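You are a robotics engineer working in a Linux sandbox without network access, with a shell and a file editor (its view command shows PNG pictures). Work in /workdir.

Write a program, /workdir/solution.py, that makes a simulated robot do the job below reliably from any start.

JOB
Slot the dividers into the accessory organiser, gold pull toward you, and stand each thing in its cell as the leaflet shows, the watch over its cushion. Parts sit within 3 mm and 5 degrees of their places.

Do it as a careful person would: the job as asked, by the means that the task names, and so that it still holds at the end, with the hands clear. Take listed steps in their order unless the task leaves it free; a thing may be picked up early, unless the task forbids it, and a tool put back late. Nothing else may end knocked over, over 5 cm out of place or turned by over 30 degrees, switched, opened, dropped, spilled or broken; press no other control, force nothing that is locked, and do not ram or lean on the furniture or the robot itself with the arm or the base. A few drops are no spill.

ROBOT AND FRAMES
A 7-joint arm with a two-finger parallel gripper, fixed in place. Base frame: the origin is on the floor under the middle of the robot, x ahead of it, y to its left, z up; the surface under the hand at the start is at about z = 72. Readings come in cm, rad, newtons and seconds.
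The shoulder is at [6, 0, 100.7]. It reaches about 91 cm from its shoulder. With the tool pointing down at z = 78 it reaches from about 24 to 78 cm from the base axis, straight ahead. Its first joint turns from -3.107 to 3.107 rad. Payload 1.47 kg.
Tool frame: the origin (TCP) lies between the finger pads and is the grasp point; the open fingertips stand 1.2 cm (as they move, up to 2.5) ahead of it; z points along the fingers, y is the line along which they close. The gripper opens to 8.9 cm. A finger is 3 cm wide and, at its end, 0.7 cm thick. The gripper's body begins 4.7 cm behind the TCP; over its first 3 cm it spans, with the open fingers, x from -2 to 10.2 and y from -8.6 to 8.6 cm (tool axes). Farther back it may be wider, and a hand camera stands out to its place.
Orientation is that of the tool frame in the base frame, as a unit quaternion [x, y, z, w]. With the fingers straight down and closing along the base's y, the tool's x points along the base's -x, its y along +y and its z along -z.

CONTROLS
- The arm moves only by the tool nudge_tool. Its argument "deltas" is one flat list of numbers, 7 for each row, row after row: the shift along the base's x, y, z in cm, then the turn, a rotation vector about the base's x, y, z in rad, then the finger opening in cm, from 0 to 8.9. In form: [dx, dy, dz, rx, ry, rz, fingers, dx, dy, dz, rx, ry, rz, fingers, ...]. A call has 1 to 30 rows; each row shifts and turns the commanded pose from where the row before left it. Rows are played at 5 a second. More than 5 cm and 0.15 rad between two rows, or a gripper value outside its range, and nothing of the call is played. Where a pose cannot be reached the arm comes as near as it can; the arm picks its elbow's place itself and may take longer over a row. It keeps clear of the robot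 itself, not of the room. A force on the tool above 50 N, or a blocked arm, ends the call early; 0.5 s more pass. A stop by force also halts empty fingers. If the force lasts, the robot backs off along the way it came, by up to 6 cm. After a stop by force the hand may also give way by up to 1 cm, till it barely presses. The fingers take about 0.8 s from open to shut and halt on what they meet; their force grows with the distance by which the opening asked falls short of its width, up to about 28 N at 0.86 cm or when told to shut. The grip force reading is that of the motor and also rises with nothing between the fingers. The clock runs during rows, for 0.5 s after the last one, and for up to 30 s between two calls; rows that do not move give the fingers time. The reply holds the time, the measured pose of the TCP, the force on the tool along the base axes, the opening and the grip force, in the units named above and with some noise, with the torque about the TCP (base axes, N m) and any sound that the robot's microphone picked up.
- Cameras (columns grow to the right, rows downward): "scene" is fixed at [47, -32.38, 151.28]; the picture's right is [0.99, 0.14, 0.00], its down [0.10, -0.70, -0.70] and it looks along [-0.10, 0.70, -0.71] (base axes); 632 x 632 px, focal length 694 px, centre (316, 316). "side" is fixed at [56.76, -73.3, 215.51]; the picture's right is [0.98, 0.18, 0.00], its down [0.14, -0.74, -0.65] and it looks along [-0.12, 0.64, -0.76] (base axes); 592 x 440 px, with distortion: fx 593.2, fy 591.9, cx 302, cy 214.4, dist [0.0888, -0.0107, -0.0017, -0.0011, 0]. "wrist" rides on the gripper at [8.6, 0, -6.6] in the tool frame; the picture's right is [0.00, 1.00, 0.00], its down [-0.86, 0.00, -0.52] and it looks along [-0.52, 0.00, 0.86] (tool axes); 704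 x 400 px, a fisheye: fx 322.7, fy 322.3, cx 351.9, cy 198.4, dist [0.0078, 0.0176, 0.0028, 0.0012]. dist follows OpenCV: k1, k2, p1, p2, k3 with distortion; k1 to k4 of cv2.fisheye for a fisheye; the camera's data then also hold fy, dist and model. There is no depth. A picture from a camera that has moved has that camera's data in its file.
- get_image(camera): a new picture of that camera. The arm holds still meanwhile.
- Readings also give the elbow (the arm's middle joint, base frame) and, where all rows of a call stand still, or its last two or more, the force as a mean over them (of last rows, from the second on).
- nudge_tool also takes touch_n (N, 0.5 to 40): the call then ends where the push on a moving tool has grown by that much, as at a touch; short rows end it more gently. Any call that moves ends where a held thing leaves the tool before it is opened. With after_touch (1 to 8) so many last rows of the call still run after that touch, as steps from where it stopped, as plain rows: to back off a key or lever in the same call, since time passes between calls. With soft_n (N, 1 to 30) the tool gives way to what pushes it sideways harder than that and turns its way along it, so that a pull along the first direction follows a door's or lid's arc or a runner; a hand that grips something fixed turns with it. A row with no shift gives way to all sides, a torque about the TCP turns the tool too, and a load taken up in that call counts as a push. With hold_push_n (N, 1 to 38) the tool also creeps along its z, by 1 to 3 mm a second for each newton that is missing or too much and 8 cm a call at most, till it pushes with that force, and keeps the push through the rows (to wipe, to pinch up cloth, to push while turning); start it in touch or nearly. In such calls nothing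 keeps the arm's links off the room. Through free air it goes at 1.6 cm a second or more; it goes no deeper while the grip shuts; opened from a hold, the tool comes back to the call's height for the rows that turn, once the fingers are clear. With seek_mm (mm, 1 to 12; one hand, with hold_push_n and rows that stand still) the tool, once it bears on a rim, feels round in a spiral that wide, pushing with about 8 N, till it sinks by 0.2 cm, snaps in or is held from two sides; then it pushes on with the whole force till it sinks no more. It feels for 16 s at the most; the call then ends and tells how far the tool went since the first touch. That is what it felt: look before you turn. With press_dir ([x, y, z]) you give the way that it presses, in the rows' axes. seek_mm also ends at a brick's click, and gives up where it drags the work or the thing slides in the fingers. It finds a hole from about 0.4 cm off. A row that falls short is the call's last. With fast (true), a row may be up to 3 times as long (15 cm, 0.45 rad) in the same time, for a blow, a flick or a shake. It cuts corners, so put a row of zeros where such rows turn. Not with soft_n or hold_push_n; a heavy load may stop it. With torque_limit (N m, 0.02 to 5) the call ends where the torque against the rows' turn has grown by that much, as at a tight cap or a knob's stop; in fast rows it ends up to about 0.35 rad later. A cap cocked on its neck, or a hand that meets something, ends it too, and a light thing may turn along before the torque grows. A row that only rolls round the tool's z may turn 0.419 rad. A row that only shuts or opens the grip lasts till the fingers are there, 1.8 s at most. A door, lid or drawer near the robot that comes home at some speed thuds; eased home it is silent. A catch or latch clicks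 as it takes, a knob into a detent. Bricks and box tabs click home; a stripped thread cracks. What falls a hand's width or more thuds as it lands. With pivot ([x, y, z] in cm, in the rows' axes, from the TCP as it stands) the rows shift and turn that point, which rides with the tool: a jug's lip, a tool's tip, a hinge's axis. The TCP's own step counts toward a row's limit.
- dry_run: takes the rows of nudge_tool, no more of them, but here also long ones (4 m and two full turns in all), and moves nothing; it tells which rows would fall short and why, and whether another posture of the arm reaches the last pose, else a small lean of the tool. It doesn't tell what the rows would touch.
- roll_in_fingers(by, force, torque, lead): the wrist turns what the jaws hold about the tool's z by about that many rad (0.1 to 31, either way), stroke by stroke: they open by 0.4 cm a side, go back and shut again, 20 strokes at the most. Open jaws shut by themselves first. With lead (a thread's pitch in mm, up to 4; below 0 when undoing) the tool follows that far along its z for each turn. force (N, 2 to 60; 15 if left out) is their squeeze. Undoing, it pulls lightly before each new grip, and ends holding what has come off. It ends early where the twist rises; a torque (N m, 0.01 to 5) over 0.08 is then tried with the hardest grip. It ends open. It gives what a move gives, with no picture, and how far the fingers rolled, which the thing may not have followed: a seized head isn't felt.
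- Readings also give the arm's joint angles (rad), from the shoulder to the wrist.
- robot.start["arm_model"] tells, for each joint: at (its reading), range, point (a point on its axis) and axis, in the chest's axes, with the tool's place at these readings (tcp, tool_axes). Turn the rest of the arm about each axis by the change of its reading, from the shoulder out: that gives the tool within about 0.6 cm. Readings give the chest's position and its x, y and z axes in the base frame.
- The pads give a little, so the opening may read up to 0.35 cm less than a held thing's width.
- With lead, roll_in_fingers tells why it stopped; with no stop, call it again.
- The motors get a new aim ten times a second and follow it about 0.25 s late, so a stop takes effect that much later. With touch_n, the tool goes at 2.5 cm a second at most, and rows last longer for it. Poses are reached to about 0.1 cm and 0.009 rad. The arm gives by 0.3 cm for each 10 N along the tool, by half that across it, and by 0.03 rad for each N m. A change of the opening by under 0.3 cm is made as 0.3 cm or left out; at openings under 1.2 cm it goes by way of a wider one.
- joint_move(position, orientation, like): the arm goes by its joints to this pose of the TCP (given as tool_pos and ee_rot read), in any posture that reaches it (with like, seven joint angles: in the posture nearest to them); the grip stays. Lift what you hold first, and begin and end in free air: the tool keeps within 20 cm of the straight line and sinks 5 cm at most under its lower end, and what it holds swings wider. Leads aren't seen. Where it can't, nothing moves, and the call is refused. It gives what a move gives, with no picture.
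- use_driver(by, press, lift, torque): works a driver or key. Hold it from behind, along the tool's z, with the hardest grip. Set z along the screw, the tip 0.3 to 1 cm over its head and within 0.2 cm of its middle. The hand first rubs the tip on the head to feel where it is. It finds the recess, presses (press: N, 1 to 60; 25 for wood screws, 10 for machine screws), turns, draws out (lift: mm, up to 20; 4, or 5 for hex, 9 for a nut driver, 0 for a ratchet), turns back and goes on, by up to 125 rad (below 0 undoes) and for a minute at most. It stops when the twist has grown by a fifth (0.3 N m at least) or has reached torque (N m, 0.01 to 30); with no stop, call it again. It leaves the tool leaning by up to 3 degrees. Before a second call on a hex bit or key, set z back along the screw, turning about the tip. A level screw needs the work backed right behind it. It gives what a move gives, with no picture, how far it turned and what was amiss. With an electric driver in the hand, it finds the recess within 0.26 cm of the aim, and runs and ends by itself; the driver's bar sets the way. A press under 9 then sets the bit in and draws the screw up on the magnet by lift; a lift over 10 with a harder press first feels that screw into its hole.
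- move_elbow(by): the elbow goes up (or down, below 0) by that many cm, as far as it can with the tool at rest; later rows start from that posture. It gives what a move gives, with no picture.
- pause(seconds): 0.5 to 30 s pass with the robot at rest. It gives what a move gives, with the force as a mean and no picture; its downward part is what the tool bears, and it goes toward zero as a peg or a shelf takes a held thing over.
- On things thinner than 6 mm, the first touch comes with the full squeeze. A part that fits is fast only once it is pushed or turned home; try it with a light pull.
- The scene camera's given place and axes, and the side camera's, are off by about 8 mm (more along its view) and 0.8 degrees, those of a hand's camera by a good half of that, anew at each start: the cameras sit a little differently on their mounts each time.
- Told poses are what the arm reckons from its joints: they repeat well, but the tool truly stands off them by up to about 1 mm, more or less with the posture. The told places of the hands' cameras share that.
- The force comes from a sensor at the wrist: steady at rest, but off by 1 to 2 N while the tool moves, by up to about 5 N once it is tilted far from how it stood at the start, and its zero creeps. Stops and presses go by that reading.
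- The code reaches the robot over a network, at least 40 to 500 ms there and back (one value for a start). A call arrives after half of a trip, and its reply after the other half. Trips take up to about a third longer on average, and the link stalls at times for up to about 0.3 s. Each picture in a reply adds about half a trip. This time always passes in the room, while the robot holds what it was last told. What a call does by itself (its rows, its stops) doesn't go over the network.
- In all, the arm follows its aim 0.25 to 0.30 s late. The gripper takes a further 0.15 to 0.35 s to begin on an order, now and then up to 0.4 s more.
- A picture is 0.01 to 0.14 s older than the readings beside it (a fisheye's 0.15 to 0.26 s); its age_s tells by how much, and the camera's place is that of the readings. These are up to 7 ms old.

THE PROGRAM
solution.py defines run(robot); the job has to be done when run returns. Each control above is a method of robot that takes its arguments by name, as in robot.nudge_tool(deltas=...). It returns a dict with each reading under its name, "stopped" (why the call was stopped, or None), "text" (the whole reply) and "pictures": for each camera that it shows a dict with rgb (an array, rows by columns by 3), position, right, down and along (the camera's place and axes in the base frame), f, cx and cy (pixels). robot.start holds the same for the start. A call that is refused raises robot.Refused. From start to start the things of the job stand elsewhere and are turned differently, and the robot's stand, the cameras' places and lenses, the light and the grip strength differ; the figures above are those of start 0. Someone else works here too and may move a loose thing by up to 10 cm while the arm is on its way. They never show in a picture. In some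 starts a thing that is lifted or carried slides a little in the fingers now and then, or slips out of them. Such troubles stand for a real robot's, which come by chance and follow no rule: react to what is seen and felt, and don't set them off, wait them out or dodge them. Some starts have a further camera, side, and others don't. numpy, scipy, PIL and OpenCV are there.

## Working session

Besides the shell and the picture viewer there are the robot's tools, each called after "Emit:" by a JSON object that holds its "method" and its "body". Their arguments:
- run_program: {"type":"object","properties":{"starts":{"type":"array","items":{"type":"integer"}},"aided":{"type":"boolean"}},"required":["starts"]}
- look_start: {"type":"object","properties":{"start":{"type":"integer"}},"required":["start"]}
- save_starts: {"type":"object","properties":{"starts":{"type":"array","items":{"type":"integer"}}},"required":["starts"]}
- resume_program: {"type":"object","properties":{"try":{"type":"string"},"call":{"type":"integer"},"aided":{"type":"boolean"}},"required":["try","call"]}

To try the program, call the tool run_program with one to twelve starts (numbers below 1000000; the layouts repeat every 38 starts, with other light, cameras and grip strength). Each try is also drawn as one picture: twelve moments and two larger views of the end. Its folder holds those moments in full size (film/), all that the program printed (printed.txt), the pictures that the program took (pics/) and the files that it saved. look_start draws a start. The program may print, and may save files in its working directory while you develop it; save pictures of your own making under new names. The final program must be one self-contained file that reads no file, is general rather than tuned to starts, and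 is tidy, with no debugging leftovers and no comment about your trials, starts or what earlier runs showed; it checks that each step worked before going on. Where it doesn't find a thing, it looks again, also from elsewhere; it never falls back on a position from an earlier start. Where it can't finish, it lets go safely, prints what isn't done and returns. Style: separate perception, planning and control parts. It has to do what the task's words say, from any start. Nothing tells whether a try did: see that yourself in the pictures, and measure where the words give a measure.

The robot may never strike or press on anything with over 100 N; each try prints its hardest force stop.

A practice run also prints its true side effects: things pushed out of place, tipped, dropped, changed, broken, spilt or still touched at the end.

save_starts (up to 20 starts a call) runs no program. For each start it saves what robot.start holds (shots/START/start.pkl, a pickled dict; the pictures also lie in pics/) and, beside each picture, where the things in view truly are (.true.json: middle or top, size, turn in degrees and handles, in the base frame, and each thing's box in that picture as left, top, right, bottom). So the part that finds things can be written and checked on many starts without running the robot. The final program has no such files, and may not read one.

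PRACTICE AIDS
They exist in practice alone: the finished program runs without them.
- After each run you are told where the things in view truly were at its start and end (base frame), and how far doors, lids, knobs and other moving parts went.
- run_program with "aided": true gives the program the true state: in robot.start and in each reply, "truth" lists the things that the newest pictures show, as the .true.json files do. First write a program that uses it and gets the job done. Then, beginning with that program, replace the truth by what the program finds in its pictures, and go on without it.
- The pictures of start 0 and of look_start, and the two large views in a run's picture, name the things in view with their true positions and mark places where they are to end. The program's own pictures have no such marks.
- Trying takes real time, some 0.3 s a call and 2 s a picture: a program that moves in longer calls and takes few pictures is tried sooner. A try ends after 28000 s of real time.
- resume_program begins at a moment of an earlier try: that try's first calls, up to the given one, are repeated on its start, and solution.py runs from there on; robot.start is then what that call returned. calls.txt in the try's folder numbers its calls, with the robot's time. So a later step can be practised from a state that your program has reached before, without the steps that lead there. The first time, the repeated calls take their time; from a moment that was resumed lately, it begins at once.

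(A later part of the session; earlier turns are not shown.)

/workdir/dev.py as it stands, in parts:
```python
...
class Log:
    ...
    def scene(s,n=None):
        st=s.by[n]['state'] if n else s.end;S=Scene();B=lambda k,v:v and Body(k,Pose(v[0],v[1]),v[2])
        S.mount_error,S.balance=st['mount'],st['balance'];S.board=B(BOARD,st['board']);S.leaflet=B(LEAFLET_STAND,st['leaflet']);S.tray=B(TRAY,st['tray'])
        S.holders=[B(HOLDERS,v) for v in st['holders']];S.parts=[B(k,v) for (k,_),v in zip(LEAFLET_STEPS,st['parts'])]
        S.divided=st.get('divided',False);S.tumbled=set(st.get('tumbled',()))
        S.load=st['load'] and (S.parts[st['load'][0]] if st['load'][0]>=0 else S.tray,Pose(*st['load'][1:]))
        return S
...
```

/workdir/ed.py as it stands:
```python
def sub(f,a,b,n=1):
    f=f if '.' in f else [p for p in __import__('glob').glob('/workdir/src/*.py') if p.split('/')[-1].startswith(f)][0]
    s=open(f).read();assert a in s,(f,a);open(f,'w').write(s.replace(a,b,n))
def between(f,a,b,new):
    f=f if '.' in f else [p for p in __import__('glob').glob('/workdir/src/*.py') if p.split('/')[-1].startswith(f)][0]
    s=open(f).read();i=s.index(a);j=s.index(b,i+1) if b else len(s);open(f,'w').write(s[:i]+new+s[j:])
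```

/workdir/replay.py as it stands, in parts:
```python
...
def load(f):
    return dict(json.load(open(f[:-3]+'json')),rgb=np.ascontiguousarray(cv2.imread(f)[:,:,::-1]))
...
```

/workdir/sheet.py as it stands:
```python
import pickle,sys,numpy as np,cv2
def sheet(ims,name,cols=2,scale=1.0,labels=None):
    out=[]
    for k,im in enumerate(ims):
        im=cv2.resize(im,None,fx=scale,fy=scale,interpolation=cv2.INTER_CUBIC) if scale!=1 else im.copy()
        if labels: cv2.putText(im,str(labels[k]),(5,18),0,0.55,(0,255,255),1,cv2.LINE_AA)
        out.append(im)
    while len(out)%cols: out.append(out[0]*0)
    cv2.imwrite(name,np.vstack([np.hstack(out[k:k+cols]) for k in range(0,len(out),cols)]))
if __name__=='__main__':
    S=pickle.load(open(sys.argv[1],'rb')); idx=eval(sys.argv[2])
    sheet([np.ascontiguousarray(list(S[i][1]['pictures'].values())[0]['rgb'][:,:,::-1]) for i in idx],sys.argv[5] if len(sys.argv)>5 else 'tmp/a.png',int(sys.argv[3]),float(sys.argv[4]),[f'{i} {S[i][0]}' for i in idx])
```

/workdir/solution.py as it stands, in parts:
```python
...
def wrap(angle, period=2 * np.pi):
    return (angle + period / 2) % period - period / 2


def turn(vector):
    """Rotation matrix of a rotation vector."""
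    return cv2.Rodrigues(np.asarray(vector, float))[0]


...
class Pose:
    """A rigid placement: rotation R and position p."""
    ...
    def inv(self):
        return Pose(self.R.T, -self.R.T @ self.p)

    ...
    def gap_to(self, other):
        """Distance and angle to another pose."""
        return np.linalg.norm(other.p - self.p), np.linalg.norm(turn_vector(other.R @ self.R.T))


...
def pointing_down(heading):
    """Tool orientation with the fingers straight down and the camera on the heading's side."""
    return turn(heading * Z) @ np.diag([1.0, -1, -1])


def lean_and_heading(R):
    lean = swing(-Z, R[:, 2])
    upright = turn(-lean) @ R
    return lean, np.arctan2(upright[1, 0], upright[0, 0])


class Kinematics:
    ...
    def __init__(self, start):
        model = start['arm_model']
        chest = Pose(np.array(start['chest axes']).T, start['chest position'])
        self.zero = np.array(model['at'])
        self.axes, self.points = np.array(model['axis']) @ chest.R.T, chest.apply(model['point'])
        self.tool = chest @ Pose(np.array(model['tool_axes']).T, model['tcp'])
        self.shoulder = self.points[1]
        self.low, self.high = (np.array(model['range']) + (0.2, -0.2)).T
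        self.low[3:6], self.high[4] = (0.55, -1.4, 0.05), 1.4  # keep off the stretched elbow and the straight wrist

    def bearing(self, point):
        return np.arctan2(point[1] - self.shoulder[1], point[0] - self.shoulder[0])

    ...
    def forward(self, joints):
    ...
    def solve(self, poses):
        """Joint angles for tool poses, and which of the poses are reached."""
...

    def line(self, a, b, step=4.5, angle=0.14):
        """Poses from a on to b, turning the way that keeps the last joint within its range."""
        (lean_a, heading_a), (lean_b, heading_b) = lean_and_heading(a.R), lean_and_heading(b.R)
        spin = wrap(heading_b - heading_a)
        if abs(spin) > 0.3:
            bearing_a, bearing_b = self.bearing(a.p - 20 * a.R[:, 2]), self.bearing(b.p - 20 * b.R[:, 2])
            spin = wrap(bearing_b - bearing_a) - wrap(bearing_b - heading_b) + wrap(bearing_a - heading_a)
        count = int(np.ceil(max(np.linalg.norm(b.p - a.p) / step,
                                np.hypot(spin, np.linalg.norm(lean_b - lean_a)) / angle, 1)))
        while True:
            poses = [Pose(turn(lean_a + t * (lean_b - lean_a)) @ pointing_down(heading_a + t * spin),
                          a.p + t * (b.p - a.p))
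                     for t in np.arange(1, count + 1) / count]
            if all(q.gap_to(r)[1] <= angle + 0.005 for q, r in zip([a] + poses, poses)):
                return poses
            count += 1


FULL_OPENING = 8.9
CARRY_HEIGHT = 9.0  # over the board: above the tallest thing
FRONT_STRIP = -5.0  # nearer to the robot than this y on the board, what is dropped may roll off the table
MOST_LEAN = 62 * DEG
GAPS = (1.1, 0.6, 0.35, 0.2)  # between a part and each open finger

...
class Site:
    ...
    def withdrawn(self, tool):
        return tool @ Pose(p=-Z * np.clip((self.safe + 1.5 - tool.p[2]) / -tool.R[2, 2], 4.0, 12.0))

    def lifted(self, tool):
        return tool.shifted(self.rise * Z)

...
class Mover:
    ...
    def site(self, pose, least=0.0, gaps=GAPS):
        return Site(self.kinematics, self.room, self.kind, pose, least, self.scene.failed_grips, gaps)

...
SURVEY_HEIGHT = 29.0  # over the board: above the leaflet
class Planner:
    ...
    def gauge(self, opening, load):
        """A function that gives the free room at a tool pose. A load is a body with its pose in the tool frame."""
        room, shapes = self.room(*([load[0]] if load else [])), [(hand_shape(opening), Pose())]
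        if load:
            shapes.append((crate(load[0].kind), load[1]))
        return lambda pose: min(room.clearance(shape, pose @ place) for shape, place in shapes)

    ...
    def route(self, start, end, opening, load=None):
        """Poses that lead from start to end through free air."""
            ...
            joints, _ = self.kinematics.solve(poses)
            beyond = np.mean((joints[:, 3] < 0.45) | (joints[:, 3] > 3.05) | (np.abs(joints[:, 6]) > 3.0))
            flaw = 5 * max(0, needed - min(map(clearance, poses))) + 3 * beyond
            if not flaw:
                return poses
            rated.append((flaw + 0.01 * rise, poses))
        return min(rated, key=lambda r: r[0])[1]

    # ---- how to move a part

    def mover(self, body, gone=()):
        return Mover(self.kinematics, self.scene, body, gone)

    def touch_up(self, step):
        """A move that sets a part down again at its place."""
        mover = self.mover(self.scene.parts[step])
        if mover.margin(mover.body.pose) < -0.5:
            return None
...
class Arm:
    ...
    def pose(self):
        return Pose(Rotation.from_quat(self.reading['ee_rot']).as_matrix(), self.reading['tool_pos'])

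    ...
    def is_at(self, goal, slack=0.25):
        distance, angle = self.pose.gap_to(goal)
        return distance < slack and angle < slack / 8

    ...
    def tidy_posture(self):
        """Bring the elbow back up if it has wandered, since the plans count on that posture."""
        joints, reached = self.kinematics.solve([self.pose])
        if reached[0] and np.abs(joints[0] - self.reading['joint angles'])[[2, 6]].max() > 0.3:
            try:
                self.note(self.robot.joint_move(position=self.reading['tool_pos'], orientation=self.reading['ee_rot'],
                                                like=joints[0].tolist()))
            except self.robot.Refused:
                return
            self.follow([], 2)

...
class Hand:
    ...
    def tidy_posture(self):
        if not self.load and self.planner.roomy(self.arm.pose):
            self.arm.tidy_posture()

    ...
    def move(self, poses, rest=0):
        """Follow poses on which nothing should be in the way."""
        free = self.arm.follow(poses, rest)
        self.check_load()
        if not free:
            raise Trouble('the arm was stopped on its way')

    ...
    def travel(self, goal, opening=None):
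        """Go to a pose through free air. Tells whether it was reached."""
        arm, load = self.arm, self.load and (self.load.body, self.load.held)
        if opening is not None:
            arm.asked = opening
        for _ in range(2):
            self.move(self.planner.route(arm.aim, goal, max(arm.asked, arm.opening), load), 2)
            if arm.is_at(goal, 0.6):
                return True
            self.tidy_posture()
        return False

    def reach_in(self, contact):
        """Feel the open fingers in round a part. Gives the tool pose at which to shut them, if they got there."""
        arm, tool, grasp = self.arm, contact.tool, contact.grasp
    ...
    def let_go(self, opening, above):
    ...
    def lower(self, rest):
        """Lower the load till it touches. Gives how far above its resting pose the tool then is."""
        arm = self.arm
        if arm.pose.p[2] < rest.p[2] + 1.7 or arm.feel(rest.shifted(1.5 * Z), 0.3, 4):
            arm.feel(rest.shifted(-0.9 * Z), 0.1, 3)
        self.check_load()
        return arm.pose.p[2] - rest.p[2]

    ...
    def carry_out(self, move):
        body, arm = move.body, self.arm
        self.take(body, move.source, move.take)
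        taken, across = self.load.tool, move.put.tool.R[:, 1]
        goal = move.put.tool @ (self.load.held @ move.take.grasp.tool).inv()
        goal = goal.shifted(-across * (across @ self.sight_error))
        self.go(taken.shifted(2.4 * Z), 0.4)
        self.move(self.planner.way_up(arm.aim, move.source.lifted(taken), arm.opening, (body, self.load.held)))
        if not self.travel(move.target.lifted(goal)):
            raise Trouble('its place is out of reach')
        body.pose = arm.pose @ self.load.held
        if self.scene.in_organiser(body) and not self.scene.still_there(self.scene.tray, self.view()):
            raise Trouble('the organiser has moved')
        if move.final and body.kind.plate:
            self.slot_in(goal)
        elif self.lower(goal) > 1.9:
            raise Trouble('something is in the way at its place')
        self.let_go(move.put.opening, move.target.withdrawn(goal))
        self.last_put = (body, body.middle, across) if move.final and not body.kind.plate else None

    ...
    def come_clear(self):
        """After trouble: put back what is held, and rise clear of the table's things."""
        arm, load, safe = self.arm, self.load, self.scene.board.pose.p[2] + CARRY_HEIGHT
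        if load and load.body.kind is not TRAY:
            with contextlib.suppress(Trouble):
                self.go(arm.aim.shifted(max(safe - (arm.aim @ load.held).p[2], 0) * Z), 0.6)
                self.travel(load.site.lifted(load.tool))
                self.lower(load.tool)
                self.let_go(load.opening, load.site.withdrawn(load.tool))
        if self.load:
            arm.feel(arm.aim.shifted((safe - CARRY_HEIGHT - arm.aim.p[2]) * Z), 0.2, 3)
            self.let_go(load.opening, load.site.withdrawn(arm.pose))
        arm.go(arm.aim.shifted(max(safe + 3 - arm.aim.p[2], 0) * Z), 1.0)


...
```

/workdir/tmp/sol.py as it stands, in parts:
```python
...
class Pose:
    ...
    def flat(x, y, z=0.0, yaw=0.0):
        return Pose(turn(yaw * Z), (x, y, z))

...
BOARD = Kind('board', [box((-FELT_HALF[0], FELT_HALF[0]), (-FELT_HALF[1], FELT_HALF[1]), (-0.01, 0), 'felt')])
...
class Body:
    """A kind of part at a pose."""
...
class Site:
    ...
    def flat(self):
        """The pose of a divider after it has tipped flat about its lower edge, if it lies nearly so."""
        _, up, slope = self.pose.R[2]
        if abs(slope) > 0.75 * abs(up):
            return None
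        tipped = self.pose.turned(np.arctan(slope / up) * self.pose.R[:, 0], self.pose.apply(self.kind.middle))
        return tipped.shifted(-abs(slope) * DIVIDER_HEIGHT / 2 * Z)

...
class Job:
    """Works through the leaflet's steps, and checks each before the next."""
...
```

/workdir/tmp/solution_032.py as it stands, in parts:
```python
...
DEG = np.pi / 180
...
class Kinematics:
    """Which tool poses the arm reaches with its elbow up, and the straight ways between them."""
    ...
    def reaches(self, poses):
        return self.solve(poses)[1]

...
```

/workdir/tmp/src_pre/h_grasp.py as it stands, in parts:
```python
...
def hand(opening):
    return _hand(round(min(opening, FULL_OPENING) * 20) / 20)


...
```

```bash
cd /workdir && cat runs/032_start223/printed.txt | head -60; sed -n 160,260p runs/032_start223/calls.txt | cut -c1-200; cat resume.py; cat ed.py; cat build.py; cat chk.py
```

```text
long divider: it slipped out of the fingers
long divider: its place is out of reach
long divider: there is no way to move it
long divider: there is no way to move it
long divider: its place is out of reach
long divider: it is out of reach
long divider: it is out of reach
long divider: it is out of reach
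long divider: it is out of reach
long divider: it is out of reach
long divider: it is out of reach
long divider: it is out of reach
long divider: it is out of reach
long divider: it is out of reach
long divider: it is out of reach
long divider: it is out of reach
long divider: it is out of reach
long divider: it is out of reach
long divider: it is out of reach
long divider: it is out of reach
long divider: it is out of reach
long divider: it is out of reach
long divider: it is out of reach
long divider: it is out of reach
long divider: it is out of reach
long divider: it is out of reach
long divider: it is out of reach
long divider: it is out of reach
Not in place: long divider, long divider, short divider, short divider, tan belt, scent bottle, navy belt, red varnish, watch cushion, white varnish, purple ring case, balm pot, teal ring case, watch
160 359.7 s nudge_tool
161 361.1 s nudge_tool
162 363.0 s nudge_tool
163 364.0 s nudge_tool
164 368.8 s nudge_tool
165 369.0 s get_image
166 371.1 s nudge_tool
167 371.3 s get_image
168 373.4 s nudge_tool
169 373.6 s get_image
170 389.8 s nudge_tool
171 390.7 s nudge_tool
172 390.9 s get_image
173 392.6 s nudge_tool
174 395.2 s nudge_tool
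175 398.8 s nudge_tool
176 400.6 s nudge_tool
177 402.5 s nudge_tool
178 404.7 s nudge_tool
179 408.9 s nudge_tool
180 409.9 s nudge_tool
181 410.9 s nudge_tool
182 412.1 s nudge_tool
183 413.1 s nudge_tool
184 414.4 s nudge_tool
185 415.3 s nudge_tool
186 416.3 s nudge_tool
187 417.3 s nudge_tool
188 418.2 s nudge_tool
189 421.9 s nudge_tool
190 423.3 s nudge_tool
191 425.6 s nudge_tool
192 426.9 s nudge_tool
193 427.9 s nudge_tool
194 428.9 s nudge_tool
195 429.8 s nudge_tool
196 431.6 s nudge_tool
197 432.6 s nudge_tool
198 432.8 s get_image
199 434.0 s nudge_tool
200 435.1 s nudge_tool
201 435.3 s get_image
202 436.5 s nudge_tool
203 437.5 s nudge_tool
204 437.8 s get_image
205 439.3 s nudge_tool
206 440.3 s nudge_tool
207 440.5 s get_image
208 441.6 s nudge_tool
209 442.6 s nudge_tool
210 442.9 s get_image
211 447.6 s nudge_tool
212 448.6 s nudge_tool
213 448.9 s get_image
214 450.0 s nudge_tool
215 451.0 s nudge_tool
216 451.2 s get_image
217 452.3 s nudge_tool
218 453.4 s nudge_tool
219 453.6 s get_image
220 454.8 s nudge_tool
221 455.8 s nudge_tool
222 456.1 s get_image
223 457.2 s nudge_tool
224 458.2 s nudge_tool
225 458.4 s get_image
226 459.5 s nudge_tool
227 460.5 s nudge_tool
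228 460.7 s get_image
229 461.8 s nudge_tool
230 462.8 s nudge_tool
231 463.1 s get_image
232 464.2 s nudge_tool
233 465.3 s nudge_tool
234 465.6 s get_image
235 466.7 s nudge_tool
236 467.7 s nudge_tool
237 467.9 s get_image
238 469.0 s nudge_tool
239 470.0 s nudge_tool
240 470.3 s get_image
241 471.4 s nudge_tool
242 472.4 s nudge_tool
243 472.6 s get_image
244 473.8 s nudge_tool
245 474.8 s nudge_tool
246 475.1 s get_image
247 506.1 s nudge_tool
248 507.2 s nudge_tool
249 507.4 s get_image
250 508.5 s nudge_tool
251 509.5 s nudge_tool
252 509.7 s get_image
253 528.0 s nudge_tool
254 529.1 s nudge_tool
255 530.1 s nudge_tool
256 530.4 s get_image
257 531.5 s nudge_tool
258 532.5 s nudge_tool
259 532.7 s get_image
260 533.8 s nudge_tool
"""resume.py RUN N [experiment.py]: build solution.py to go on from call N of a run"""
import sys,pickle,base64,build
run,n=sys.argv[1],int(sys.argv[2])
D=pickle.load(open(f'runs/{run}/log.pkl','rb'))
e=[e for e in D['log'] if e['n']==n][0];assert e['name']!='get_image'
pics=[p for p in D['log'] if 'state' in p]
st=dict(min(pics,key=lambda p:abs(p['n']-n-0.6))['state'])
st['asked']=[x for x in D['log'] if x['n']<=n and 'deltas' in x['kw']][-1]['kw']['deltas'][-1]
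st['start']={k:v for k,v in D['start'].items() if k not in('pictures','truth','text')};st['n']=n
t=build.text()+'\n'+open('dbg.py').read().replace('RESUME=None',f'RESUME={base64.b64encode(pickle.dumps(st))!r}')
if len(sys.argv)>3: t+='\n'+open(sys.argv[3]).read()
open('solution.py','w').write(t);print(e['where'],'load',st['load'] and st['load'][0])
def sub(f,a,b,n=1):
    f=f if '.' in f else [p for p in __import__('glob').glob('/workdir/src/*.py') if p.split('/')[-1].startswith(f)][0]
    s=open(f).read();assert a in s,(f,a);open(f,'w').write(s.replace(a,b,n))
def between(f,a,b,new):
    f=f if '.' in f else [p for p in __import__('glob').glob('/workdir/src/*.py') if p.split('/')[-1].startswith(f)][0]
    s=open(f).read();i=s.index(a);j=s.index(b,i+1) if b else len(s);open(f,'w').write(s[:i]+new+s[j:])
import glob,sys
def text(extra=(),skip=()):
    s=''.join(open(f).read() for f in sorted(glob.glob('/workdir/src/*.py')) if not any(k in f for k in skip))
    return s+''.join('\n\n'+open(f).read() for f in extra)
if __name__=='__main__':
    t=text([a for a in sys.argv[1:] if a.endswith('.py')])
    for a in sys.argv[1:]:
        if a.startswith('DROP='): t=t.replace('DROP=None','DROP=lambda r:'+a[5:])
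    compile(t,'s','exec');open('/workdir/solution.py','w').write(t)
"""stdin: per start a line: id, then x y z yaw for tray, 4 dividers, 10 things (order of the reply), board yaw"""
import sys,numpy as np
names='tan scent navy red cushion white purple pot teal watch'.split()
cells=[(-1,1),(0,1),(1,1),(-1,0),(0,0),(1,0),(-1,-1),(0,-1),(1,-1),(0,0)]
zs=[76.2,77.8,76.2,77.8,77.2,77.8,76.5,76.5,76.5,78.3];sym=[360,90,360,0,0,0,90,0,90,360]
w=lambda a,p:(a+p/2)%p-p/2
for line in sys.stdin:
    v=line.replace(',',' ').split()
    if not v: continue
    a=np.array(v[1:-1],float).reshape(15,4);by=float(v[-1]);t=a[0];c,s=np.cos(np.radians(t[3])),np.sin(np.radians(t[3]));R=np.array([[c,-s],[s,c]])
    o=t[:2]+R@(0,0.65);L=(a[:,:2]-o)@R;out=[]
    for k in range(1,5):
        long=k%2==1;g=np.array([0,3.1*np.sign(L[k,1])]) if long else np.array([3.5*np.sign(L[k,0]),0])
        out.append((f'div{k}',np.linalg.norm(L[k]-g),a[k,2]-75.7,w(a[k,3]-t[3]-(0 if long else 90),180)))
    for k in range(10):
        g=np.array(cells[k])*(7,6.2)+((0,-0.25) if k==9 else 0)
        out.append((names[k],np.linalg.norm(L[5+k]-g),a[5+k,2]-zs[k],w(a[5+k,3]-t[3],sym[k]) if sym[k] else 0))
    m=max(out,key=lambda r:r[1])
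    print(v[0],'tray-board yaw',w(t[3]-by,360),'worst %s %.2f cm'%m[:2],'dz %.1f'%max(abs(r[2]) for r in out),'yaw',max(abs(r[3]) for r in out),[f'{r[0]} {r[1]:.2f}' for r in out if r[1]>0.19])
```

```bash
cd /workdir && ls -t *.py | head -5; ls -t runs | head -8; ls -t tmp | head -12; cat dbg.py; cat $(ls -t x*.py | head -1)
```

```text
solution.py
drops.py
dbg.py
fp.py
sreg.py
033_start223
032_start223
032_start225
032_start221
032_start214
032_start215
032_start217
032_start216
sol.py
solution_032.py
src_031
ends.png
a.png
leaf.py
t181.py
d1.txt
d2.txt
x.pkl
src_030
solution_030.py
import pickle, sys, time, traceback
class Spy:
    def __init__(s, robot):
        s.r=robot; s.start=robot.start; s.Refused=robot.Refused; s.log=[]; s.n=0; s.job=None; s.truth={}; s.t=0; s.n0=0
    def where(s):
        f=sys._getframe(2); out=[]
        while f and f.f_code.co_name not in ('run','<module>'):
            out.append(f.f_code.co_name); f=f.f_back
        return '/'.join(n for n in out[::-1] if n not in ('follow','picture','<listcomp>','work','do_steps','keep_trying','move','view','carry_out','experiment','take2'))
    def dropping(s,L):
        k=s.job.scene.parts.index(L.body)
        if k in s.todrop: s.todrop.remove(k); return True
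    def state(s):
        j=s.job; S=j.scene; P=lambda b: b and (b.pose.R,b.pose.p,b.score)
        return dict(mount=S.mount_error,balance=S.balance,board=P(S.board),leaflet=P(S.leaflet),tray=P(S.tray),parts=[P(b) for b in S.parts],holders=[P(b) for b in S.holders],
                    divided=S.divided,tumbled=set(S.tumbled),sight=j.hand.sight_error.copy(),load=(l:=j.hand.load) and (S.parts.index(l.body) if l.body in S.parts else -1,l.held.R,l.held.p))
    def __getattr__(s,name):
        def call(**kw):
            if s.n-s.n0>=CAP: raise SystemError('call cap')
            w=s.where(); L=s.job and s.job.hand.load
            if DROP and name=='nudge_tool' and L and w in ('place/travel','travel') and s.dropping(L):
                d=np.reshape(kw['deltas'],(-1,7)).copy(); k=int(s.rng.integers(0,max(1,len(d)-3))); asked=d[0,6]; d=d[:k+4]; d[k:,6]=min(L.width+1.5,8.9)
                s.out(f'    # INJECT {L.body.kind.name} row {k} of {len(kw["deltas"])//7}'); print(f'<drop {L.body.kind.name} {s.n}>',end=' ')
                s.r.nudge_tool(deltas=d.ravel().tolist()); s.n+=1; r=dict(s.r.nudge_tool(deltas=[0,0,0,0,0,0,asked]),stopped='the held thing left the tool')
            else: r=getattr(s.r,name)(**kw)
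            s.n+=1; e=dict(n=s.n,name=name,where=w,kw=kw,r={k:v for k,v in r.items() if k!='pictures'})
            if name=='get_image':
                e['cam']={k:v for k,v in r['pictures'][kw['camera']].items() if k!='rgb'}; e['state']=s.state(); e['width']=s.job.arm.opening
            elif 'tool_pos' in r:
                s.t=r['time']
                f=lambda v,n=2:' '.join(f'{x:.{n}f}' for x in v)
                s.out(f"{s.n} {r['time']:.0f}s {w} rows {len(kw.get('deltas',[]))//7} p {f(r['tool_pos'])} F {f(r['contact_force'],1)} M {f(r['moment'])} w {r['width']:.2f} g {r['finger_force']:.0f} {(r['stopped'] or '').replace('stopped in row','STOP').split(';')[0].replace(': the force on the tool changed by as much as was asked','')}")
            s.log.append(e); return r
        return call
    def out(s,t): s.lines=getattr(s,'lines',[]) if 'lines' in s.__dict__ else []; s.lines.append(t)
    def save(s):
        pickle.dump(dict(log=s.log,start=s.start,state=s.state()),open('log.pkl','wb')); open('log.txt','w').write('\n'.join(s.lines)+'\n')
def trace(spy,cls,name,show):
    old=getattr(cls,name)
    def new(self,*a,**k):
        t0=time.process_time(); r=old(self,*a,**k)
        try: t=show(self,r,*a,**k)
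        except Exception as e: t=f'trace error {e!r}'
        if t: spy.out(f'    # {name} {t} ({time.process_time()-t0:.1f}s)')
        return r
    new.__name__=name; setattr(cls,name,new)
RESUME=None
DROP=None
CAP=1700
def restore(job,st):
    S=job.scene;B=lambda k,v:v and Body(k,Pose(v[0],v[1]),v[2])
    S.mount_error,S.balance=st['mount'],st['balance'];S.board=B(BOARD,st['board']);S.leaflet=B(LEAFLET_STAND,st['leaflet']);S.tray=B(TRAY,st['tray'])
    S.holders=[B(HOLDERS,v) for v in st['holders']];S.parts=[B(k,v) for (k,_),v in zip(LEAFLET_STEPS,st['parts'])]
    job.arm.asked=st['asked'];S.divided=st.get('divided',False);S.tumbled=st.get('tumbled',set());job.hand.sight_error=st.get('sight',np.zeros(3))
    if st['load']:
        body=S.parts[st['load'][0]] if st['load'][0]>=0 else S.tray;held=Pose(*st['load'][1:]);g=Grasp(held.inv(),job.arm.opening)
        job.hand.load=Load(body,held,job.arm.opening,job.planner.mover(body).source,body.pose@g.tool,g.width+2)
    job.eyes.survey=lambda *a:None
def run(robot):
    spy=Spy(robot); spy.lines=[]
    if RESUME:
        import base64; st=pickle.loads(base64.b64decode(RESUME)); spy.start={**st['start'],**robot.start}; spy.start.update({k:st['start'][k] for k in ('arm_model','chest axes','chest position')}); spy.n=spy.n0=st['n']
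    job=spy.job=Job(spy); S=job.scene
    if RESUME: restore(job,st)
    spy.rng=np.random.default_rng(int(abs(robot.start['tool_pos'][0]*977+robot.start['joint angles'][3]*1e5+sum(p['rgb'][::9,::9].sum() for p in robot.start['pictures'].values()))))
    spy.todrop=list(DROP(spy.rng)) if DROP else []
    take=Hand.take
    def take2(self,*a): take(self,*a); self.view()
    Hand.take=take2
    r2=lambda v:np.round(np.asarray(v,float),2).tolist()
    trace(spy,Scene,'refit',lambda s,r,b,*a,**k:f'{b.kind.name} {r} score {b.score:.2f} mid {r2(b.middle)} yaw {b.pose.yaw/DEG:.1f} tilt {b.pose.tilt/DEG:.1f}')
    trace(spy,Scene,'in_place',lambda s,r,k,*a:(r or S.tray and S.parts[k] and S.in_organiser(S.parts[k])) and sys._getframe(2).f_code.co_name=='place' and f'{k} {r} off {r2(s.goal(k).local(s.parts[k].middle)-s.parts[k].kind.middle)} angle {s.misfit(k)[2]/DEG:.1f}')
    trace(spy,Scene,'search',lambda s,r,*a,**k:' '.join(f'{b.score:.2f}' if b else 'LOST' for b in [s.tray]+s.parts))
    trace(spy,Scene,'lose',lambda s,r,b,**k:b.kind.name)
    trace(spy,Hand,'learn_aim',lambda s,r,b:s.sight_error.any() and S.in_organiser(b) and f'{r2(s.sight_error)}')
    trace(spy,Scene,'calibrate',lambda s,r,*a:f'{r} {np.round(s.mount_error,3)} board {s.board.score:.2f} {r2(s.board.pose.p)}')
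    for nm in ('transfer','touch_up'): trace(spy,Planner,nm,lambda s,m,*a,**k:m and f'{m.body.kind.name} final {m.final} cost {m.cost:.1f} grasp {r2(m.take.grasp.tool.p)} '+' '.join(f'[lee {c.leeway:.2f} open {c.opening:.2f} lean {np.arccos(-c.tool.R[2,2]*0.999999)/DEG:.0f} p {r2(c.tool.p)}]' for c in (m.take,m.put)))
    old=Trouble.__init__
    def init(self,*a): old(self,*a); spy.out(f'    # TROUBLE {a}'); print(f'[{spy.n}]',end=' ')
    Trouble.__init__=init
    try: experiment(job,spy) if 'experiment' in globals() else job.run()
    except Exception: print(traceback.format_exc()[-(40 if spy.n-spy.n0>=CAP else 900):])
    finally: spy.save(); print('calls',spy.n,'time',round(spy.t),'cpu',round(time.process_time()),'MB',__import__('resource').getrusage(0).ru_maxrss//1024)
from dev import *
L=Log('016_start105');S=L.scene(172);v=L.view(172);b=S.tray
S.load[0].pose=Pose(v.tool.R,v.tool.p)@S.load[1]
fit = fit_body(b, [v], freedom_of(b, 0.3, 0, 0, 0.02), S.blockers(b), (1.5,), 2)
print(fit.seen,fit.score,fit.middle-b.middle,b.middle,[(t['centre'],t['yaw']) for t in L.truth(172) if 'organ' in t['name']])
fit0 = fit_body(b, [v], freedom_of(b, 0.3, 0, 0, 0.02), S.blockers(b), (), 0);print(fit0.score)
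show([overlay(v,[b],None,1.0),overlay(v,[fit],None,1.0)],2)
```

```bash
cd /workdir && cat src/f_scene.py; sed -n 1,171p src/a_geometry.py | head -110
```

```text
class Scene:
    """What is known of the table. parts[k] is the part of the leaflet's step k, or None while it is lost."""

    def __init__(self):
        self.mount_error, self.balance = np.zeros(6), np.zeros(3)
        self.board = self.leaflet = self.tray = None
        self.holders = []
        self.parts = [None] * len(LEAFLET_STEPS)
        self.packed = {}  # while the organiser is lost: the poses in it of the parts that it holds
        self.search_due = False  # something is lost that has not been looked for
        self.divided = False  # all dividers have been seen to sit in their slots
        self.tumbled = set()  # steps whose part may have come to stand on its head
        self.failed_grips = []

    def bodies(self, *without):
        return [b for b in (self.leaflet, self.tray, *self.holders, *self.parts) if b and b not in without]

    def blockers(self, body):
        """The bodies that may hide some of a body."""
        return [b for b in self.bodies(body)
                if np.linalg.norm(b.middle - body.middle) < b.kind.reach + body.kind.reach + 14]

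    def goal(self, step):
        return self.tray.pose @ LEAFLET_STEPS[step][1]

    def misfit(self, step):
        """How far a part is from its place, level and in height, and by what angle."""
        part, goal = self.parts[step], self.goal(step)
        off = goal.local(part.middle) - part.kind.middle
        return np.linalg.norm(off[:2]), abs(off[2]), part.pose.gap_to(nearest_alike(part, goal))[1]

    def in_place(self, step, share=0.9):
        """Whether a part is in its place, to within a share of what the job allows."""
        if self.tray is None or self.parts[step] is None or step in self.tumbled:
            return False
        level, height, angle = self.misfit(step)
        if self.parts[step].kind.plate:  # this near and this deep, it can only be in its slots
            return level < 0.4 and height < 0.4 and angle < 4 * DEG
        return level < 0.3 * share and height < 0.6 and angle < 5 * DEG * share

    def seated(self):
        return [self.parts[step] for step in DIVIDER_STEPS if self.in_place(step)]

    def contents(self):
        return [part for part in self.parts if part and self.tray and self.in_organiser(part)]

    def may_move(self, body):
        return not (self.divided and body.kind.plate)

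    def fix_dividers(self):
        """From now on the dividers count as a part of the organiser; the things in the cells will hide them."""
        self.divided = True
        for step in DIVIDER_STEPS:
            self.parts[step].pose = self.goal(step)

    def relocate(self, body, pose):
        """Give a body a new pose; the organiser takes along what it holds."""
        for part in self.contents() if body is self.tray else ():
            part.pose = pose @ body.pose.inv() @ part.pose
        body.pose = pose

    def pull_faces_robot(self, share=0.9):
        return self.tray is not None and abs(wrap(self.tray.pose.yaw - self.board.pose.yaw)) < 5 * DEG * share

    def still_there(self, body, view):
        """Whether a view leaves no reason to think that a body has moved."""
        freedom, blockers = freedom_of(body, 0.3, 0, 0, 0.02), self.blockers(body)
        stay, fit = (fit_body(body, [view], freedom, blockers, searches, 2) for searches in ((), (1.5,)))
        slack = 1.0 if body is self.tray else 0.5  # in glare, a wall's inner edge may be taken for its outer one
        shifted = np.linalg.norm(fit.middle - body.middle) > slack and fit.score > stay.score + 0.15
        return stay.seen < 0.3 or (max(stay.score, fit.score) > 0.3 and not shifted)

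    def in_organiser(self, body):
        return bool(np.all(np.abs(self.tray.pose.local(body.middle)[:2]) < TRAY_HALF))

    def calibrate(self, views, shoulder):
        """Find the camera's mounting, the board and the leaflet from views all over the table."""
        self.mount_error, cloud = calibrate_mount(views)
        for view in views:
            view.correct(self.mount_error, self.balance)
        board = find_board(views, shoulder, self.board.pose.p[2] - BOARD_THICKNESS)
        self.balance = felt_colour(views, board)
        for view in views:
            view.correct(self.mount_error, self.balance)
        self.board = fit_body(board, views, freedom_of(board, 0.7, 0.4, 0, 0.015))
        self.leaflet = find_leaflet(views, cloud, self.board)
        return self.board.score > FAIR_FIT and self.leaflet is not None

    def search(self, views):
        """Look through the views for all that is lost."""
        if self.tray is None:
            tray = Finder(views, self.board).find(TRAY, [self.leaflet])
            if tray.score < POOR_FIT:
                return
            self.tray = tray
            while self.packed:
                step, pose = self.packed.popitem()
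                self.parts[step] = Body(LEAFLET_STEPS[step][0], tray.pose @ pose)
        finder = Finder(views, self.board, self.tray if self.holders else None)
        # Sure finds come first, and pale things last: sunlit felt and other things in the shade can look like them.
        steps = sorted(range(len(self.parts)), key=lambda step: LEAFLET_STEPS[step][0].pale)
        for least, step in itertools.product((SURE_FIT, POOR_FIT), steps):
            if self.parts[step] is None:
                part = finder.find(LEAFLET_STEPS[step][0], self.bodies())
                self.parts[step] = part if part.score > max(least, FAIR_FIT * part.kind.plate) else None
        if not self.holders:
            self.holders = [Body(HOLDERS, part.pose) for part in self.parts if part and part.kind.plate]
        self.search_due = False

    def refit(self, body, views, thorough=False):
        """Measure a body afresh near where it was. Tells whether the views show it there."""
        blockers = self.blockers(body)
        fit = fit_body(body, views, loose(body, 0.7), blockers, (2.5, 1.2), 3, 4.0)
        if thorough:
            fit = self.second_look(body, fit, views, blockers)
        fit = stand_level(fit, views, blockers)
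        if fit.score > POOR_FIT:
            pose = align_coil(fit, views) if body.kind.coiled else fit.pose
            self.relocate(body, pose.shifted(max(depth_in_ground(self.board, fit) - 0.05, 0) * Z))
            body.score = fit.score
        return fit.score > POOR_FIT

    def second_look(self, body, fit, views, blockers):
        """Try the other ways in which a part may rest at its spot, and settle which way it faces."""
        step = self.parts.index(body)
        if fit.kind.plate and fit.pose.tilt < 15 * DEG:
            return fit
        if fit.score < (1.0 if fit.kind.plate else SURE_FIT):
            finder, foot = Finder(views, self.board, self.tray), fit.pose.apply(fit.kind.points)[:, 2].min()
            place = Pose.flat(*fit.middle, np.arctan2(fit.pose.R[1, 0], fit.pose.R[0, 0]))
            others = [finder.fit_at(fit.kind, Spot(1.0, place, lying), foot, blockers)
                      for lying in {False, fit.kind.plate}]
            fit = max(fit, *others, key=credit)
        fit = face_right_way(fit, views, blockers)
        if fit.kind.drum and (step in self.tumbled or fit.pose.tilt > 35 * DEG):
            fit = right_way_up(fit, views, blockers)
            # Only in the open do the views show well enough which end is up.
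            self.tumbled.add(step)
            if fit.pose.tilt < 35 * DEG and not self.in_organiser(fit):
                self.tumbled.remove(step)
        return fit

    def check_others(self, views, *without):
        """Follow up every body that the views should show plainly and that is no longer where it was."""
        for body in (self.tray, *self.parts):
            if body in self.bodies(*without) and self.may_move(body):
                near = [v for v in views if np.linalg.norm(v.eye - body.middle) < 35 + body.kind.reach]
                fit = fit_body(body, near, loose(body, 0.3), self.blockers(body), (), 1)
                if fit.seen > 0.8 and fit.score < POOR_FIT and not self.refit(body, near):
                    self.lose(body)

    def note_failed_grip(self, body, tool):
        """When a second grip at a spot fails, the body probably lies otherwise than it seemed."""
        if sum(np.linalg.norm(other.p - body.middle) < body.kind.reach + 4 for other in self.failed_grips) % 2:
            self.lose(body)
        self.failed_grips.append(tool)

    def lose(self, body, dropped=False):
        if body is self.tray:
            self.packed = {self.parts.index(part): body.pose.inv() @ part.pose for part in self.contents()}
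            self.tray = None
        elif dropped and body.kind.drum:
            self.tumbled.add(self.parts.index(body))
        self.parts = [None if part is body or step in self.packed else part for step, part in enumerate(self.parts)]
        self.search_due = True


def nearest_alike(body, pose):
    """Of the poses in which the body looks the same as at the given one, the nearest to its own."""
    spin = (pose.inv() @ body.pose).yaw
    if body.kind.symmetry:
        spin -= wrap(spin, 2 * np.pi / body.kind.symmetry)
    return pose @ Pose.flat(0, 0, 0, spin)
"""Assemble the accessory organiser as its leaflet shows.

The file has five parts: geometry, the kit's catalogue, perception, planning and control.
Lengths are in cm and angles in rad. A thing's own frame has its origin in the middle of its
foot and its z axis upright; the organiser's gold pull lies on its own -y side.
"""
import contextlib
import itertools
from dataclasses import dataclass, field, replace
from functools import cache, cached_property, partial, reduce

import cv2
import numpy as np
from scipy import ndimage
from scipy.optimize import least_squares
from scipy.spatial import ConvexHull, KDTree
from scipy.spatial.transform import Rotation

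# ======================================================================================
# Geometry
# ======================================================================================

X, Y, Z = np.eye(3)
DEG = np.pi / 180


def unit(v):
    return v / (np.linalg.norm(v, axis=-1, keepdims=True) + 1e-12)


def wrap(angle, period=2 * np.pi):
    return (angle + period / 2) % period - period / 2


def turn(vector):
    """Rotation matrix of a rotation vector."""
    return cv2.Rodrigues(np.asarray(vector, float))[0]


def turn_vector(matrix):
    return Rotation.from_matrix(matrix).as_rotvec()


def swing(a, b):
    """Shortest rotation vector that takes direction a to direction b."""
    axis = np.cross(a, b)
    sine = np.linalg.norm(axis)
    return axis / (sine + 1e-12) * np.arctan2(sine, np.dot(a, b))


class Pose:
    """A rigid placement: rotation R and position p."""

    def __init__(self, R=None, p=(0, 0, 0)):
        self.R = np.eye(3) if R is None else np.asarray(R, float)
        self.p = np.array(p, float)

    @staticmethod
    def flat(x, y, z=0.0, yaw=0.0):
        return Pose(turn(yaw * Z), (x, y, z))

    def __matmul__(self, other):
        return Pose(self.R @ other.R, self.R @ other.p + self.p)

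    def inv(self):
        return Pose(self.R.T, -self.R.T @ self.p)

    def apply(self, points):
        return np.asarray(points, float) @ self.R.T + self.p

    def local(self, points):
        return (np.asarray(points, float) - self.p) @ self.R

    def shifted(self, offset):
        return Pose(self.R, self.p + offset)

    def turned(self, vector, about=None):
        """This pose rotated about a point, by default its own origin."""
        about = self.p if about is None else about
        rotation = turn(vector)
        return Pose(rotation @ self.R, about + rotation @ (self.p - about))

    def levelled(self, about=None):
        return self.turned(swing(self.R[:, 2], Z), about)

    @property
    def yaw(self):
        upright = turn(swing(self.R[:, 2], Z)) @ self.R
        return np.arctan2(upright[1, 0], upright[0, 0])

    @property
    def tilt(self):
        return np.arccos(np.clip(self.R[2, 2], -1, 1))

    def gap_to(self, other):
        """Distance and angle to another pose."""
        return np.linalg.norm(other.p - self.p), np.linalg.norm(turn_vector(other.R @ self.R.T))


class Solid:
    """A convex body, given by its corner points."""

    def __init__(self, points, material=None):
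        hull = ConvexHull(points)
        self.points = np.asarray(points, float)[hull.vertices]
        self.planes = np.unique(hull.equations.round(4), axis=0).astype(np.float32)
        self.material = material
        self.centre = (self.points.min(0) + self.points.max(0)) / 2
        self.radius = np.linalg.norm(self.points - self.centre, axis=1).max()
```

```bash
cd /workdir && ls -la runs/033_start223 runs/032_start223 | head -40; cat runs/033_start223/printed.txt | head -60; diff <(cat tmp/solution_032.py) <(cat tmp/sol.py) | head -60; ls runs/*/log.pkl | wc -l; ls runs/*/log.pkl | tail -5
```

```text
runs/032_start223:
total 1424
drwxr-xr-x   4 agent agent    4096 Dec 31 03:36 .
drwxr-xr-x 117 agent agent    4096 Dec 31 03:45 ..
-rw-r--r--   1 agent agent   16723 Jan  1  1970 calls.txt
drwxr-xr-x   2 agent agent    4096 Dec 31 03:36 film
-rw-r--r--   1 agent agent 1280720 Jan  1  1970 film.png
drwxr-xr-x   2 agent agent   20480 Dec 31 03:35 pics
-rw-r--r--   1 agent agent    1165 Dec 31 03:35 printed.txt
-rw-r--r--   1 agent agent  116552 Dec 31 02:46 solution.py

runs/033_start223:
total 1428
drwxr-xr-x   3 agent agent    4096 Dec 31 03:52 .
drwxr-xr-x 117 agent agent    4096 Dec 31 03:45 ..
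-rw-r--r--   1 agent agent    4410 Jan  1  1970 calls.txt
drwxr-xr-x   2 agent agent    4096 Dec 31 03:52 film
-rw-r--r--   1 agent agent 1430327 Jan  1  1970 film.png
-rw-r--r--   1 agent agent    1478 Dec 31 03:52 printed.txt
-rw-r--r--   1 agent agent     679 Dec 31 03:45 solution.py
start [38.6 28.3 86. ] [ 0.82 -0.41  0.35 -0.19] J [-0.06 -0.14  0.92  2.63 -1.55  0.46 -3.07] elbow [5.3, 4.21, 130.2] stopped None | time: 432.6 / tool_pos: [38.63, 28.28, 85.97] / ee_rot: [0.824, -0.407, 0.347, -0.189] / contact_force: [-0.1, 0.2, 0.0] / moment: [-0.03, 0.01, -0.03] / width: 8.88 / finger_force: 0.0 / joint angles: [-0.065, -0.143, 0.92, 2.628, -1.553, 0.461, -3.072] / elbow: [5.3, 4.21, 
[[-3.05433, 3.05433], [-2.02458, 2.05949], [-3.05433, 3.05433], [-0.05236, 3.15905], [-3.05433, 3.05433], [-1.65806, 3.10669], [-3.05433, 3.05433]]
dry up would fall short: row 1, 2, 3, 4 (row 1: joint 7 at its end (1 is at the shoulder); short by 0.7 cm and 0.0 rad; another posture of the arm reaches the last pose)
dry out would fall short: row 4 (row 4: joint 7 at its end (1 is at the shoulder); short by 0.8 cm and 0.017 rad; another posture of the arm reaches the last pose)
dry level would fall short: row 1, 2, 3, 4 (row 1: joint 7 at its end (1 is at the shoulder); short by 0.1 cm and 0.087 rad; another posture of the arm reaches the last pose)
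up [38.6 28.2 86.1] [ 0.82 -0.4   0.35 -0.2 ] J [-0.06 -0.16  0.92  2.63 -1.58  0.45 -3.05] elbow [4.89, 4.2, 130.1] stopped None | time: 434.2 / tool_pos: [38.63, 28.25, 86.14] / ee_rot: [0.823, -0.403, 0.348, -0.196] / contact_force: [-0.3, 0.1, 0.2] / moment: [-0.03, 0.01, -0.03] / width: 8.88 / finger_force: 0.1 / joint angles: [-0.063, -0.155, 0.915, 2.634, -1.581, 0.447, -3.049] / elbow: [4.89, 4.2,
45
runs/028_start132/log.pkl
runs/028_start133/log.pkl
runs/028_start137/log.pkl
runs/028_start143/log.pkl
runs/028_start146/log.pkl
```

```bash
cd /workdir && python3 - <<'E'
from ed import *
between('g_','    def line(self',None,'''    def line(self, a, b, step=4.5, angle=0.14):
        """Poses from a on to b, turning the way that keeps the last joint within its range."""
        (lean_a, heading_a), (lean_b, heading_b) = lean_and_heading(a.R), lean_and_heading(b.R)

        def spaced(count):
            return [Pose(turn(lean_a + t * (lean_b - lean_a)) @ pointing_down(heading_a + t * spin),
                         a.p + t * (b.p - a.p)) for t in np.linspace(0, 1, count + 1)]
        spin = wrap(heading_b - heading_a)
        if a.gap_to(b)[1] > 0.3:
            twist = self.solve(spaced(12))[0][:, [4, 6]].sum(1)
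            spin += np.unwrap(twist)[-1] - twist[-1]
        count = int(np.ceil(max(np.linalg.norm(b.p - a.p) / step,
                                np.hypot(spin, np.linalg.norm(lean_b - lean_a)) / angle, 1)))
        while any(q.gap_to(r)[1] > angle + 0.005 for q, r in itertools.pairwise(spaced(count))):
            count += 1
        return spaced(count)[1:]

    def joint_line(self, pose, joints, goal):
        """Poses along which all joints go evenly from their angles at a pose to other ones."""
        R, p, _, _ = self.forward(np.linspace(joints, goal, 2 + int(np.abs(goal - joints).sum() / 0.06)))
        correction = Pose(R[0], p[0]).inv() @ pose
        return [Pose(*place) @ correction for place in zip(R[1:], p[1:])]
''')
sub('g_','''        self.low, self.high = (np.array(model['range']) + (0.2, -0.2)).T
''','''        self.ends = np.array(model['range'])
        self.low, self.high = (self.ends + (0.2, -0.2)).T
''')
sub('i_','''    # ---- how to move a part
''','''    def unwinding(self, pose, joints, opening, load=None):
        """If a joint is at the end of its range, poses that ease the arm back to an upright hand, high up."""
        arm, clearance = self.kinematics, self.gauge(opening, load)
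        if np.abs(arm.ends.T - joints).min() > 0.06:
            return []
        heading, base = arm.bearing(pose.p), np.r_[arm.shoulder[:2], self.scene.board.pose.p[2]]
        rests = [Pose(pointing_down(heading - np.clip(joints[6], -1.5, 1.5)), base + turn(heading * Z) @ (out, 0, up))
                 for up, out in itertools.product((SURVEY_HEIGHT, SURVEY_HEIGHT + 10), (45, 35, 55))]
        ways = [arm.joint_line(pose, joints, goal) for goal in arm.solve(rests)[0]]
        return max(ways, key=lambda way: min(map(clearance, way)))

    # ---- how to move a part
''')
sub('k_','''        for _ in range(2):
            self.move(self.planner.route(arm.aim, goal, max(arm.asked, arm.opening), load), 2)
            if arm.is_at(goal, 0.6):
                return True
            self.tidy_posture()
''','''        for _ in range(2):
            spread = max(arm.asked, arm.opening)
            self.move(self.planner.route(arm.aim, goal, spread, load), 2)
            if arm.is_at(goal, 0.6):
                return True
            if way := self.planner.unwinding(arm.aim, arm.joints, spread, load):
                self.move(way, 2)
            self.tidy_posture()
''')
sub('j_','''    @property
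    def opening(self):''','''    @property
    def joints(self):
        return np.array(self.reading['joint angles'])

    @property
    def opening(self):''')
sub('j_',"np.abs(joints[0] - self.reading['joint angles'])","np.abs(joints[0] - self.joints)")
sub('k_','''        if not self.travel(move.target.lifted(goal)):
            raise''','''        if not self.travel(move.target.lifted(goal)):
            self.scene.failed_grips.append(move.put.tool)
            raise''')
sub('k_','''                self.travel(load.site.lifted(load.tool))
                self.lower(load.tool)
                self.let_go(load.opening, load.site.withdrawn(load.tool))
''','''                if self.travel(load.site.lifted(load.tool)):
                    self.lower(load.tool)
                    self.let_go(load.opening, load.site.withdrawn(load.tool))
''')
E
cat dev.py | head -60; cat runs/033_start223/solution.py
```

```text
import build,pickle,sys,time,types
open('/workdir/tmp/sol.py','w').write(build.text());sys.path.insert(0,'/workdir/tmp')
import sol
from sol import *
from sheet import sheet
np.set_printoptions(precision=2,suppress=True,linewidth=200)
NAMES={'coiled tan belt':0,'amber scent bottle':1,'coiled navy belt':2,'red nail varnish':3,'watch cushion':4,'white nail varnish':5,'purple ring case':6,'green balm pot':7,'teal ring case':8,'gold bangle watch':9}
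THINGS=[k for k,_ in LEAFLET_STEPS[4:]]
def kind_of(t):
    n=t['name']
    return THINGS[NAMES[n]] if n in NAMES else {'accessory organiser':TRAY,'long divider':LONG_DIVIDER,'short divider':SHORT_DIVIDER}.get(n)
def true_body(t,kind=None):
    k=kind or kind_of(t);R=turn(t['yaw']*DEG*Z)
    off={'organiser':-0.65,'watch':-0.25}.get(k.name,0)
    return Body(k,Pose(R,np.array(t['centre'])-R@(k.middle+off*Y)))
def overlay(view,bodies,r=None,size=310,at=None,gamma=0.7):
    im=(255*(view.rgb[:,:,::-1]/255.)**gamma).astype('u1')
    if r:
        c=view.project(bodies[0].middle if at is None else at);s=size/(2*r);o=c-r
        im=cv2.warpAffine(im,np.array([[s,0,-o[0]*s],[0,s,-o[1]*s]]),(size,size),flags=cv2.INTER_CUBIC)
    else:
        s=size;o=np.zeros(2);im=cv2.warpAffine(im,np.array([[s,0,0],[0,s,0.]]),(int(im.shape[1]*s),int(im.shape[0]*s)),flags=cv2.INTER_CUBIC)
    for b in bodies:
        p,_,so,_,_=outline(b.kind,b.pose.local(view.eye),4/322)
        uv=view.project(b.pose.apply(p))
        for q,k,ok in zip(uv,so,view.sees(uv)):
            if ok: cv2.circle(im,((q-o)*s*16).astype(int),14,(0,255,0) if k>=0 else (255,255,0),-1,cv2.LINE_AA,4)
    return im
import os,glob
def survey(run):
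    S=pickle.load(open(run+'/survey.pkl','rb'))
    V=[View(s['pic'],s['width']) for s in S['shots']]
    f=run+'/cal.pkl'
    if not os.path.exists(f): pickle.dump(calibrate_mount(V),open(f,'wb'))
    e,cloud=pickle.load(open(f,'rb'))
    for v in V: v.correct(e,np.zeros(3))
    T={}
    for s in S['shots']:
        for t in s['truth'] or []: T[(t['name'],tuple(t['centre']))]=t
    return S['start'],V,cloud,list(T.values()),e
def true_board(T):
    D=[t for t in T if 'divider' in t['name']];yaw=D[0]['yaw']*DEG
    c=np.mean([d['centre'][:2] for d in D],0)+28*np.array([np.cos(yaw),np.sin(yaw)])
    return Pose.flat(*c,72.9,yaw)
def ortho(V,frame,half,pitch):
    P=Plan(frame,half,pitch);A=[]
    for v in V:
        c,ok=P.look_up(v,v.rgb.astype('f4'));c[~ok]=np.nan;A.append(c)
    return np.nan_to_num(np.nanmedian(A,0))[::-1,:,::-1].astype('u1').copy()
def prepared(run):
    st,V,cloud,T,e=survey(run)
    kinds={k.name:k for k in [TRAY]+[k for k,_ in LEAFLET_STEPS]}
    truth=[Body(kinds[n],Pose(R,p)) for n,R,p in pickle.load(open(run+'/bodies.pkl','rb'))]
    for t in T:
        if kind_of(t) and t['tilt']<2:
            o=true_body(t);k=np.argmin([np.linalg.norm(x.middle-o.middle) for x in truth]);truth[k]=o
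    B=Body(BOARD,true_board(T));bal=felt_colour(V,B)
    for v in V: v.correct(e,bal)
    B=fit_body(B,V,freedom_of(B,0.7,0.3,0,0.015))
    return st,V,cloud,truth,B
import numpy as np
def show(tag, r):
    print(tag, np.round(r['tool_pos'],1), np.round(r['ee_rot'],2), 'J', np.round(r['joint angles'],2), 'elbow', r['elbow'], 'stopped', r['stopped'], '|', r['text'][:260].replace('\n',' / '))
def run(robot):
    show('start', robot.start)
    print(robot.start.get('arm_model',{}).get('range'))
    w = robot.start['width']
    for tag, row in (('up', [0,0,1,0,0,0,8.9]), ('out', [1,1,0,0,0,0,8.9]), ('level', [0,0,0,0,0.1,0,8.9])):
        try:
            print('dry', tag, robot.dry_run(deltas=row*4)['text'][:400])
        except Exception as e:
            print('refused', e)
    show('up', robot.nudge_tool(deltas=[0,0,1,0,0,0,8.9]*8))
```

```bash
cd /workdir && cat > tmp/tline.py <<'E'
import sys;sys.path.insert(0,'/workdir')
from dev import *
import importlib.util
sp=importlib.util.spec_from_file_location('old','/workdir/tmp/solution_032.py');old=importlib.util.module_from_spec(sp);sys.modules['old']=old;sp.loader.exec_module(old)
n=d=0;t=0
for f in sorted(glob.glob('runs/02[4-9]*/log.pkl')):
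    D=pickle.load(open(f,'rb'));K=Kinematics(D['start']);O=old.Kinematics(D['start'])
    P=lambda r:Pose(Rotation.from_quat(r['ee_rot']).as_matrix(),r['tool_pos'])
    L=[e for e in D['log'] if 'tool_pos' in e['r'] and e['name']!='get_image']
    for a,b in zip(L,L[1:]):
        A,B=P(a['r']),P(b['r'])
        if A.gap_to(B)[1]<0.3: continue
        t0=time.time();l1=K.line(A,B);t+=time.time()-t0;l0=O.line(A,B);n+=1
        if len(l1)!=len(l0) or l1[len(l1)//2].gap_to(l0[len(l0)//2])[1]>0.1:
            d+=1;print(f,b['n'],b['where'],len(l0),len(l1),np.round(a['r']['joint angles'],1)[[2,4,5,6]],np.round(b['r']['joint angles'],1)[[2,4,5,6]],'rows',len(b['kw'].get('deltas',[]))//7)
print(n,d,t/n)
rng=np.random.default_rng(0);poses=[]
for _ in range(3000):
    a=rng.uniform(0,2*np.pi);b=rng.uniform(0.5,2.3);r=rng.uniform(30,65)
    poses.append(Pose(turn(rng.uniform(0,60)*DEG*np.array([np.cos(a),np.sin(a),0]))@pointing_down(rng.uniform(-4,4)),(6+r*np.cos(b),r*np.sin(b),rng.uniform(82,95))))
poses=list(itertools.compress(poses,K.reaches(poses)));bad=np.zeros((2,2),int)
for A,B in list(zip(poses[::2],poses[1::2]))[:500]:
    w=[]
    for k in (O,K):
        J,_=K.solve([A]+k.line(A,B));w.append(int(np.abs(np.diff(J[:,6])).max()>3.5))
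    bad[w[0],w[1]]+=1
print('old x new wraps',bad)
E
python3 tmp/tline.py
```

```text
675 0 0.009483935744674118
old x new wraps [[490   0]
 [  8   2]]
```

```bash
cd /workdir && cat > tmp/x_unw.py <<'E'
def run(robot):
    job=Job(robot);S=job.scene;arm=job.arm
    S.board=Body(BOARD,Pose.flat(10,48,72.9,0))
    show=lambda t:print(t,np.round(arm.pose.p,1),'lean',round(np.arccos(-arm.pose.R[2,2]*0.99999)/DEG),'J',np.round(arm.joints,2),'ref',np.round(job.planner.kinematics.solve([arm.pose])[0][0],2),arm.reading['stopped'])
    show('start')
    way=job.planner.unwinding(arm.aim,arm.joints,8.9)
    print(len(way),[np.round(p.p,0).tolist() for p in way[::10]],np.round(way[-1].p,1))
    for k in range(0,len(way),30):
        job.hand.move(way[k:k+30],0);show(k)
    job.hand.tidy_posture();show('tidy')
    print(job.hand.travel(Pose(pointing_down(1.5),(6,40,103))));show('home')
E
python3 build.py tmp/x_unw.py
```

```text
(no output)
```

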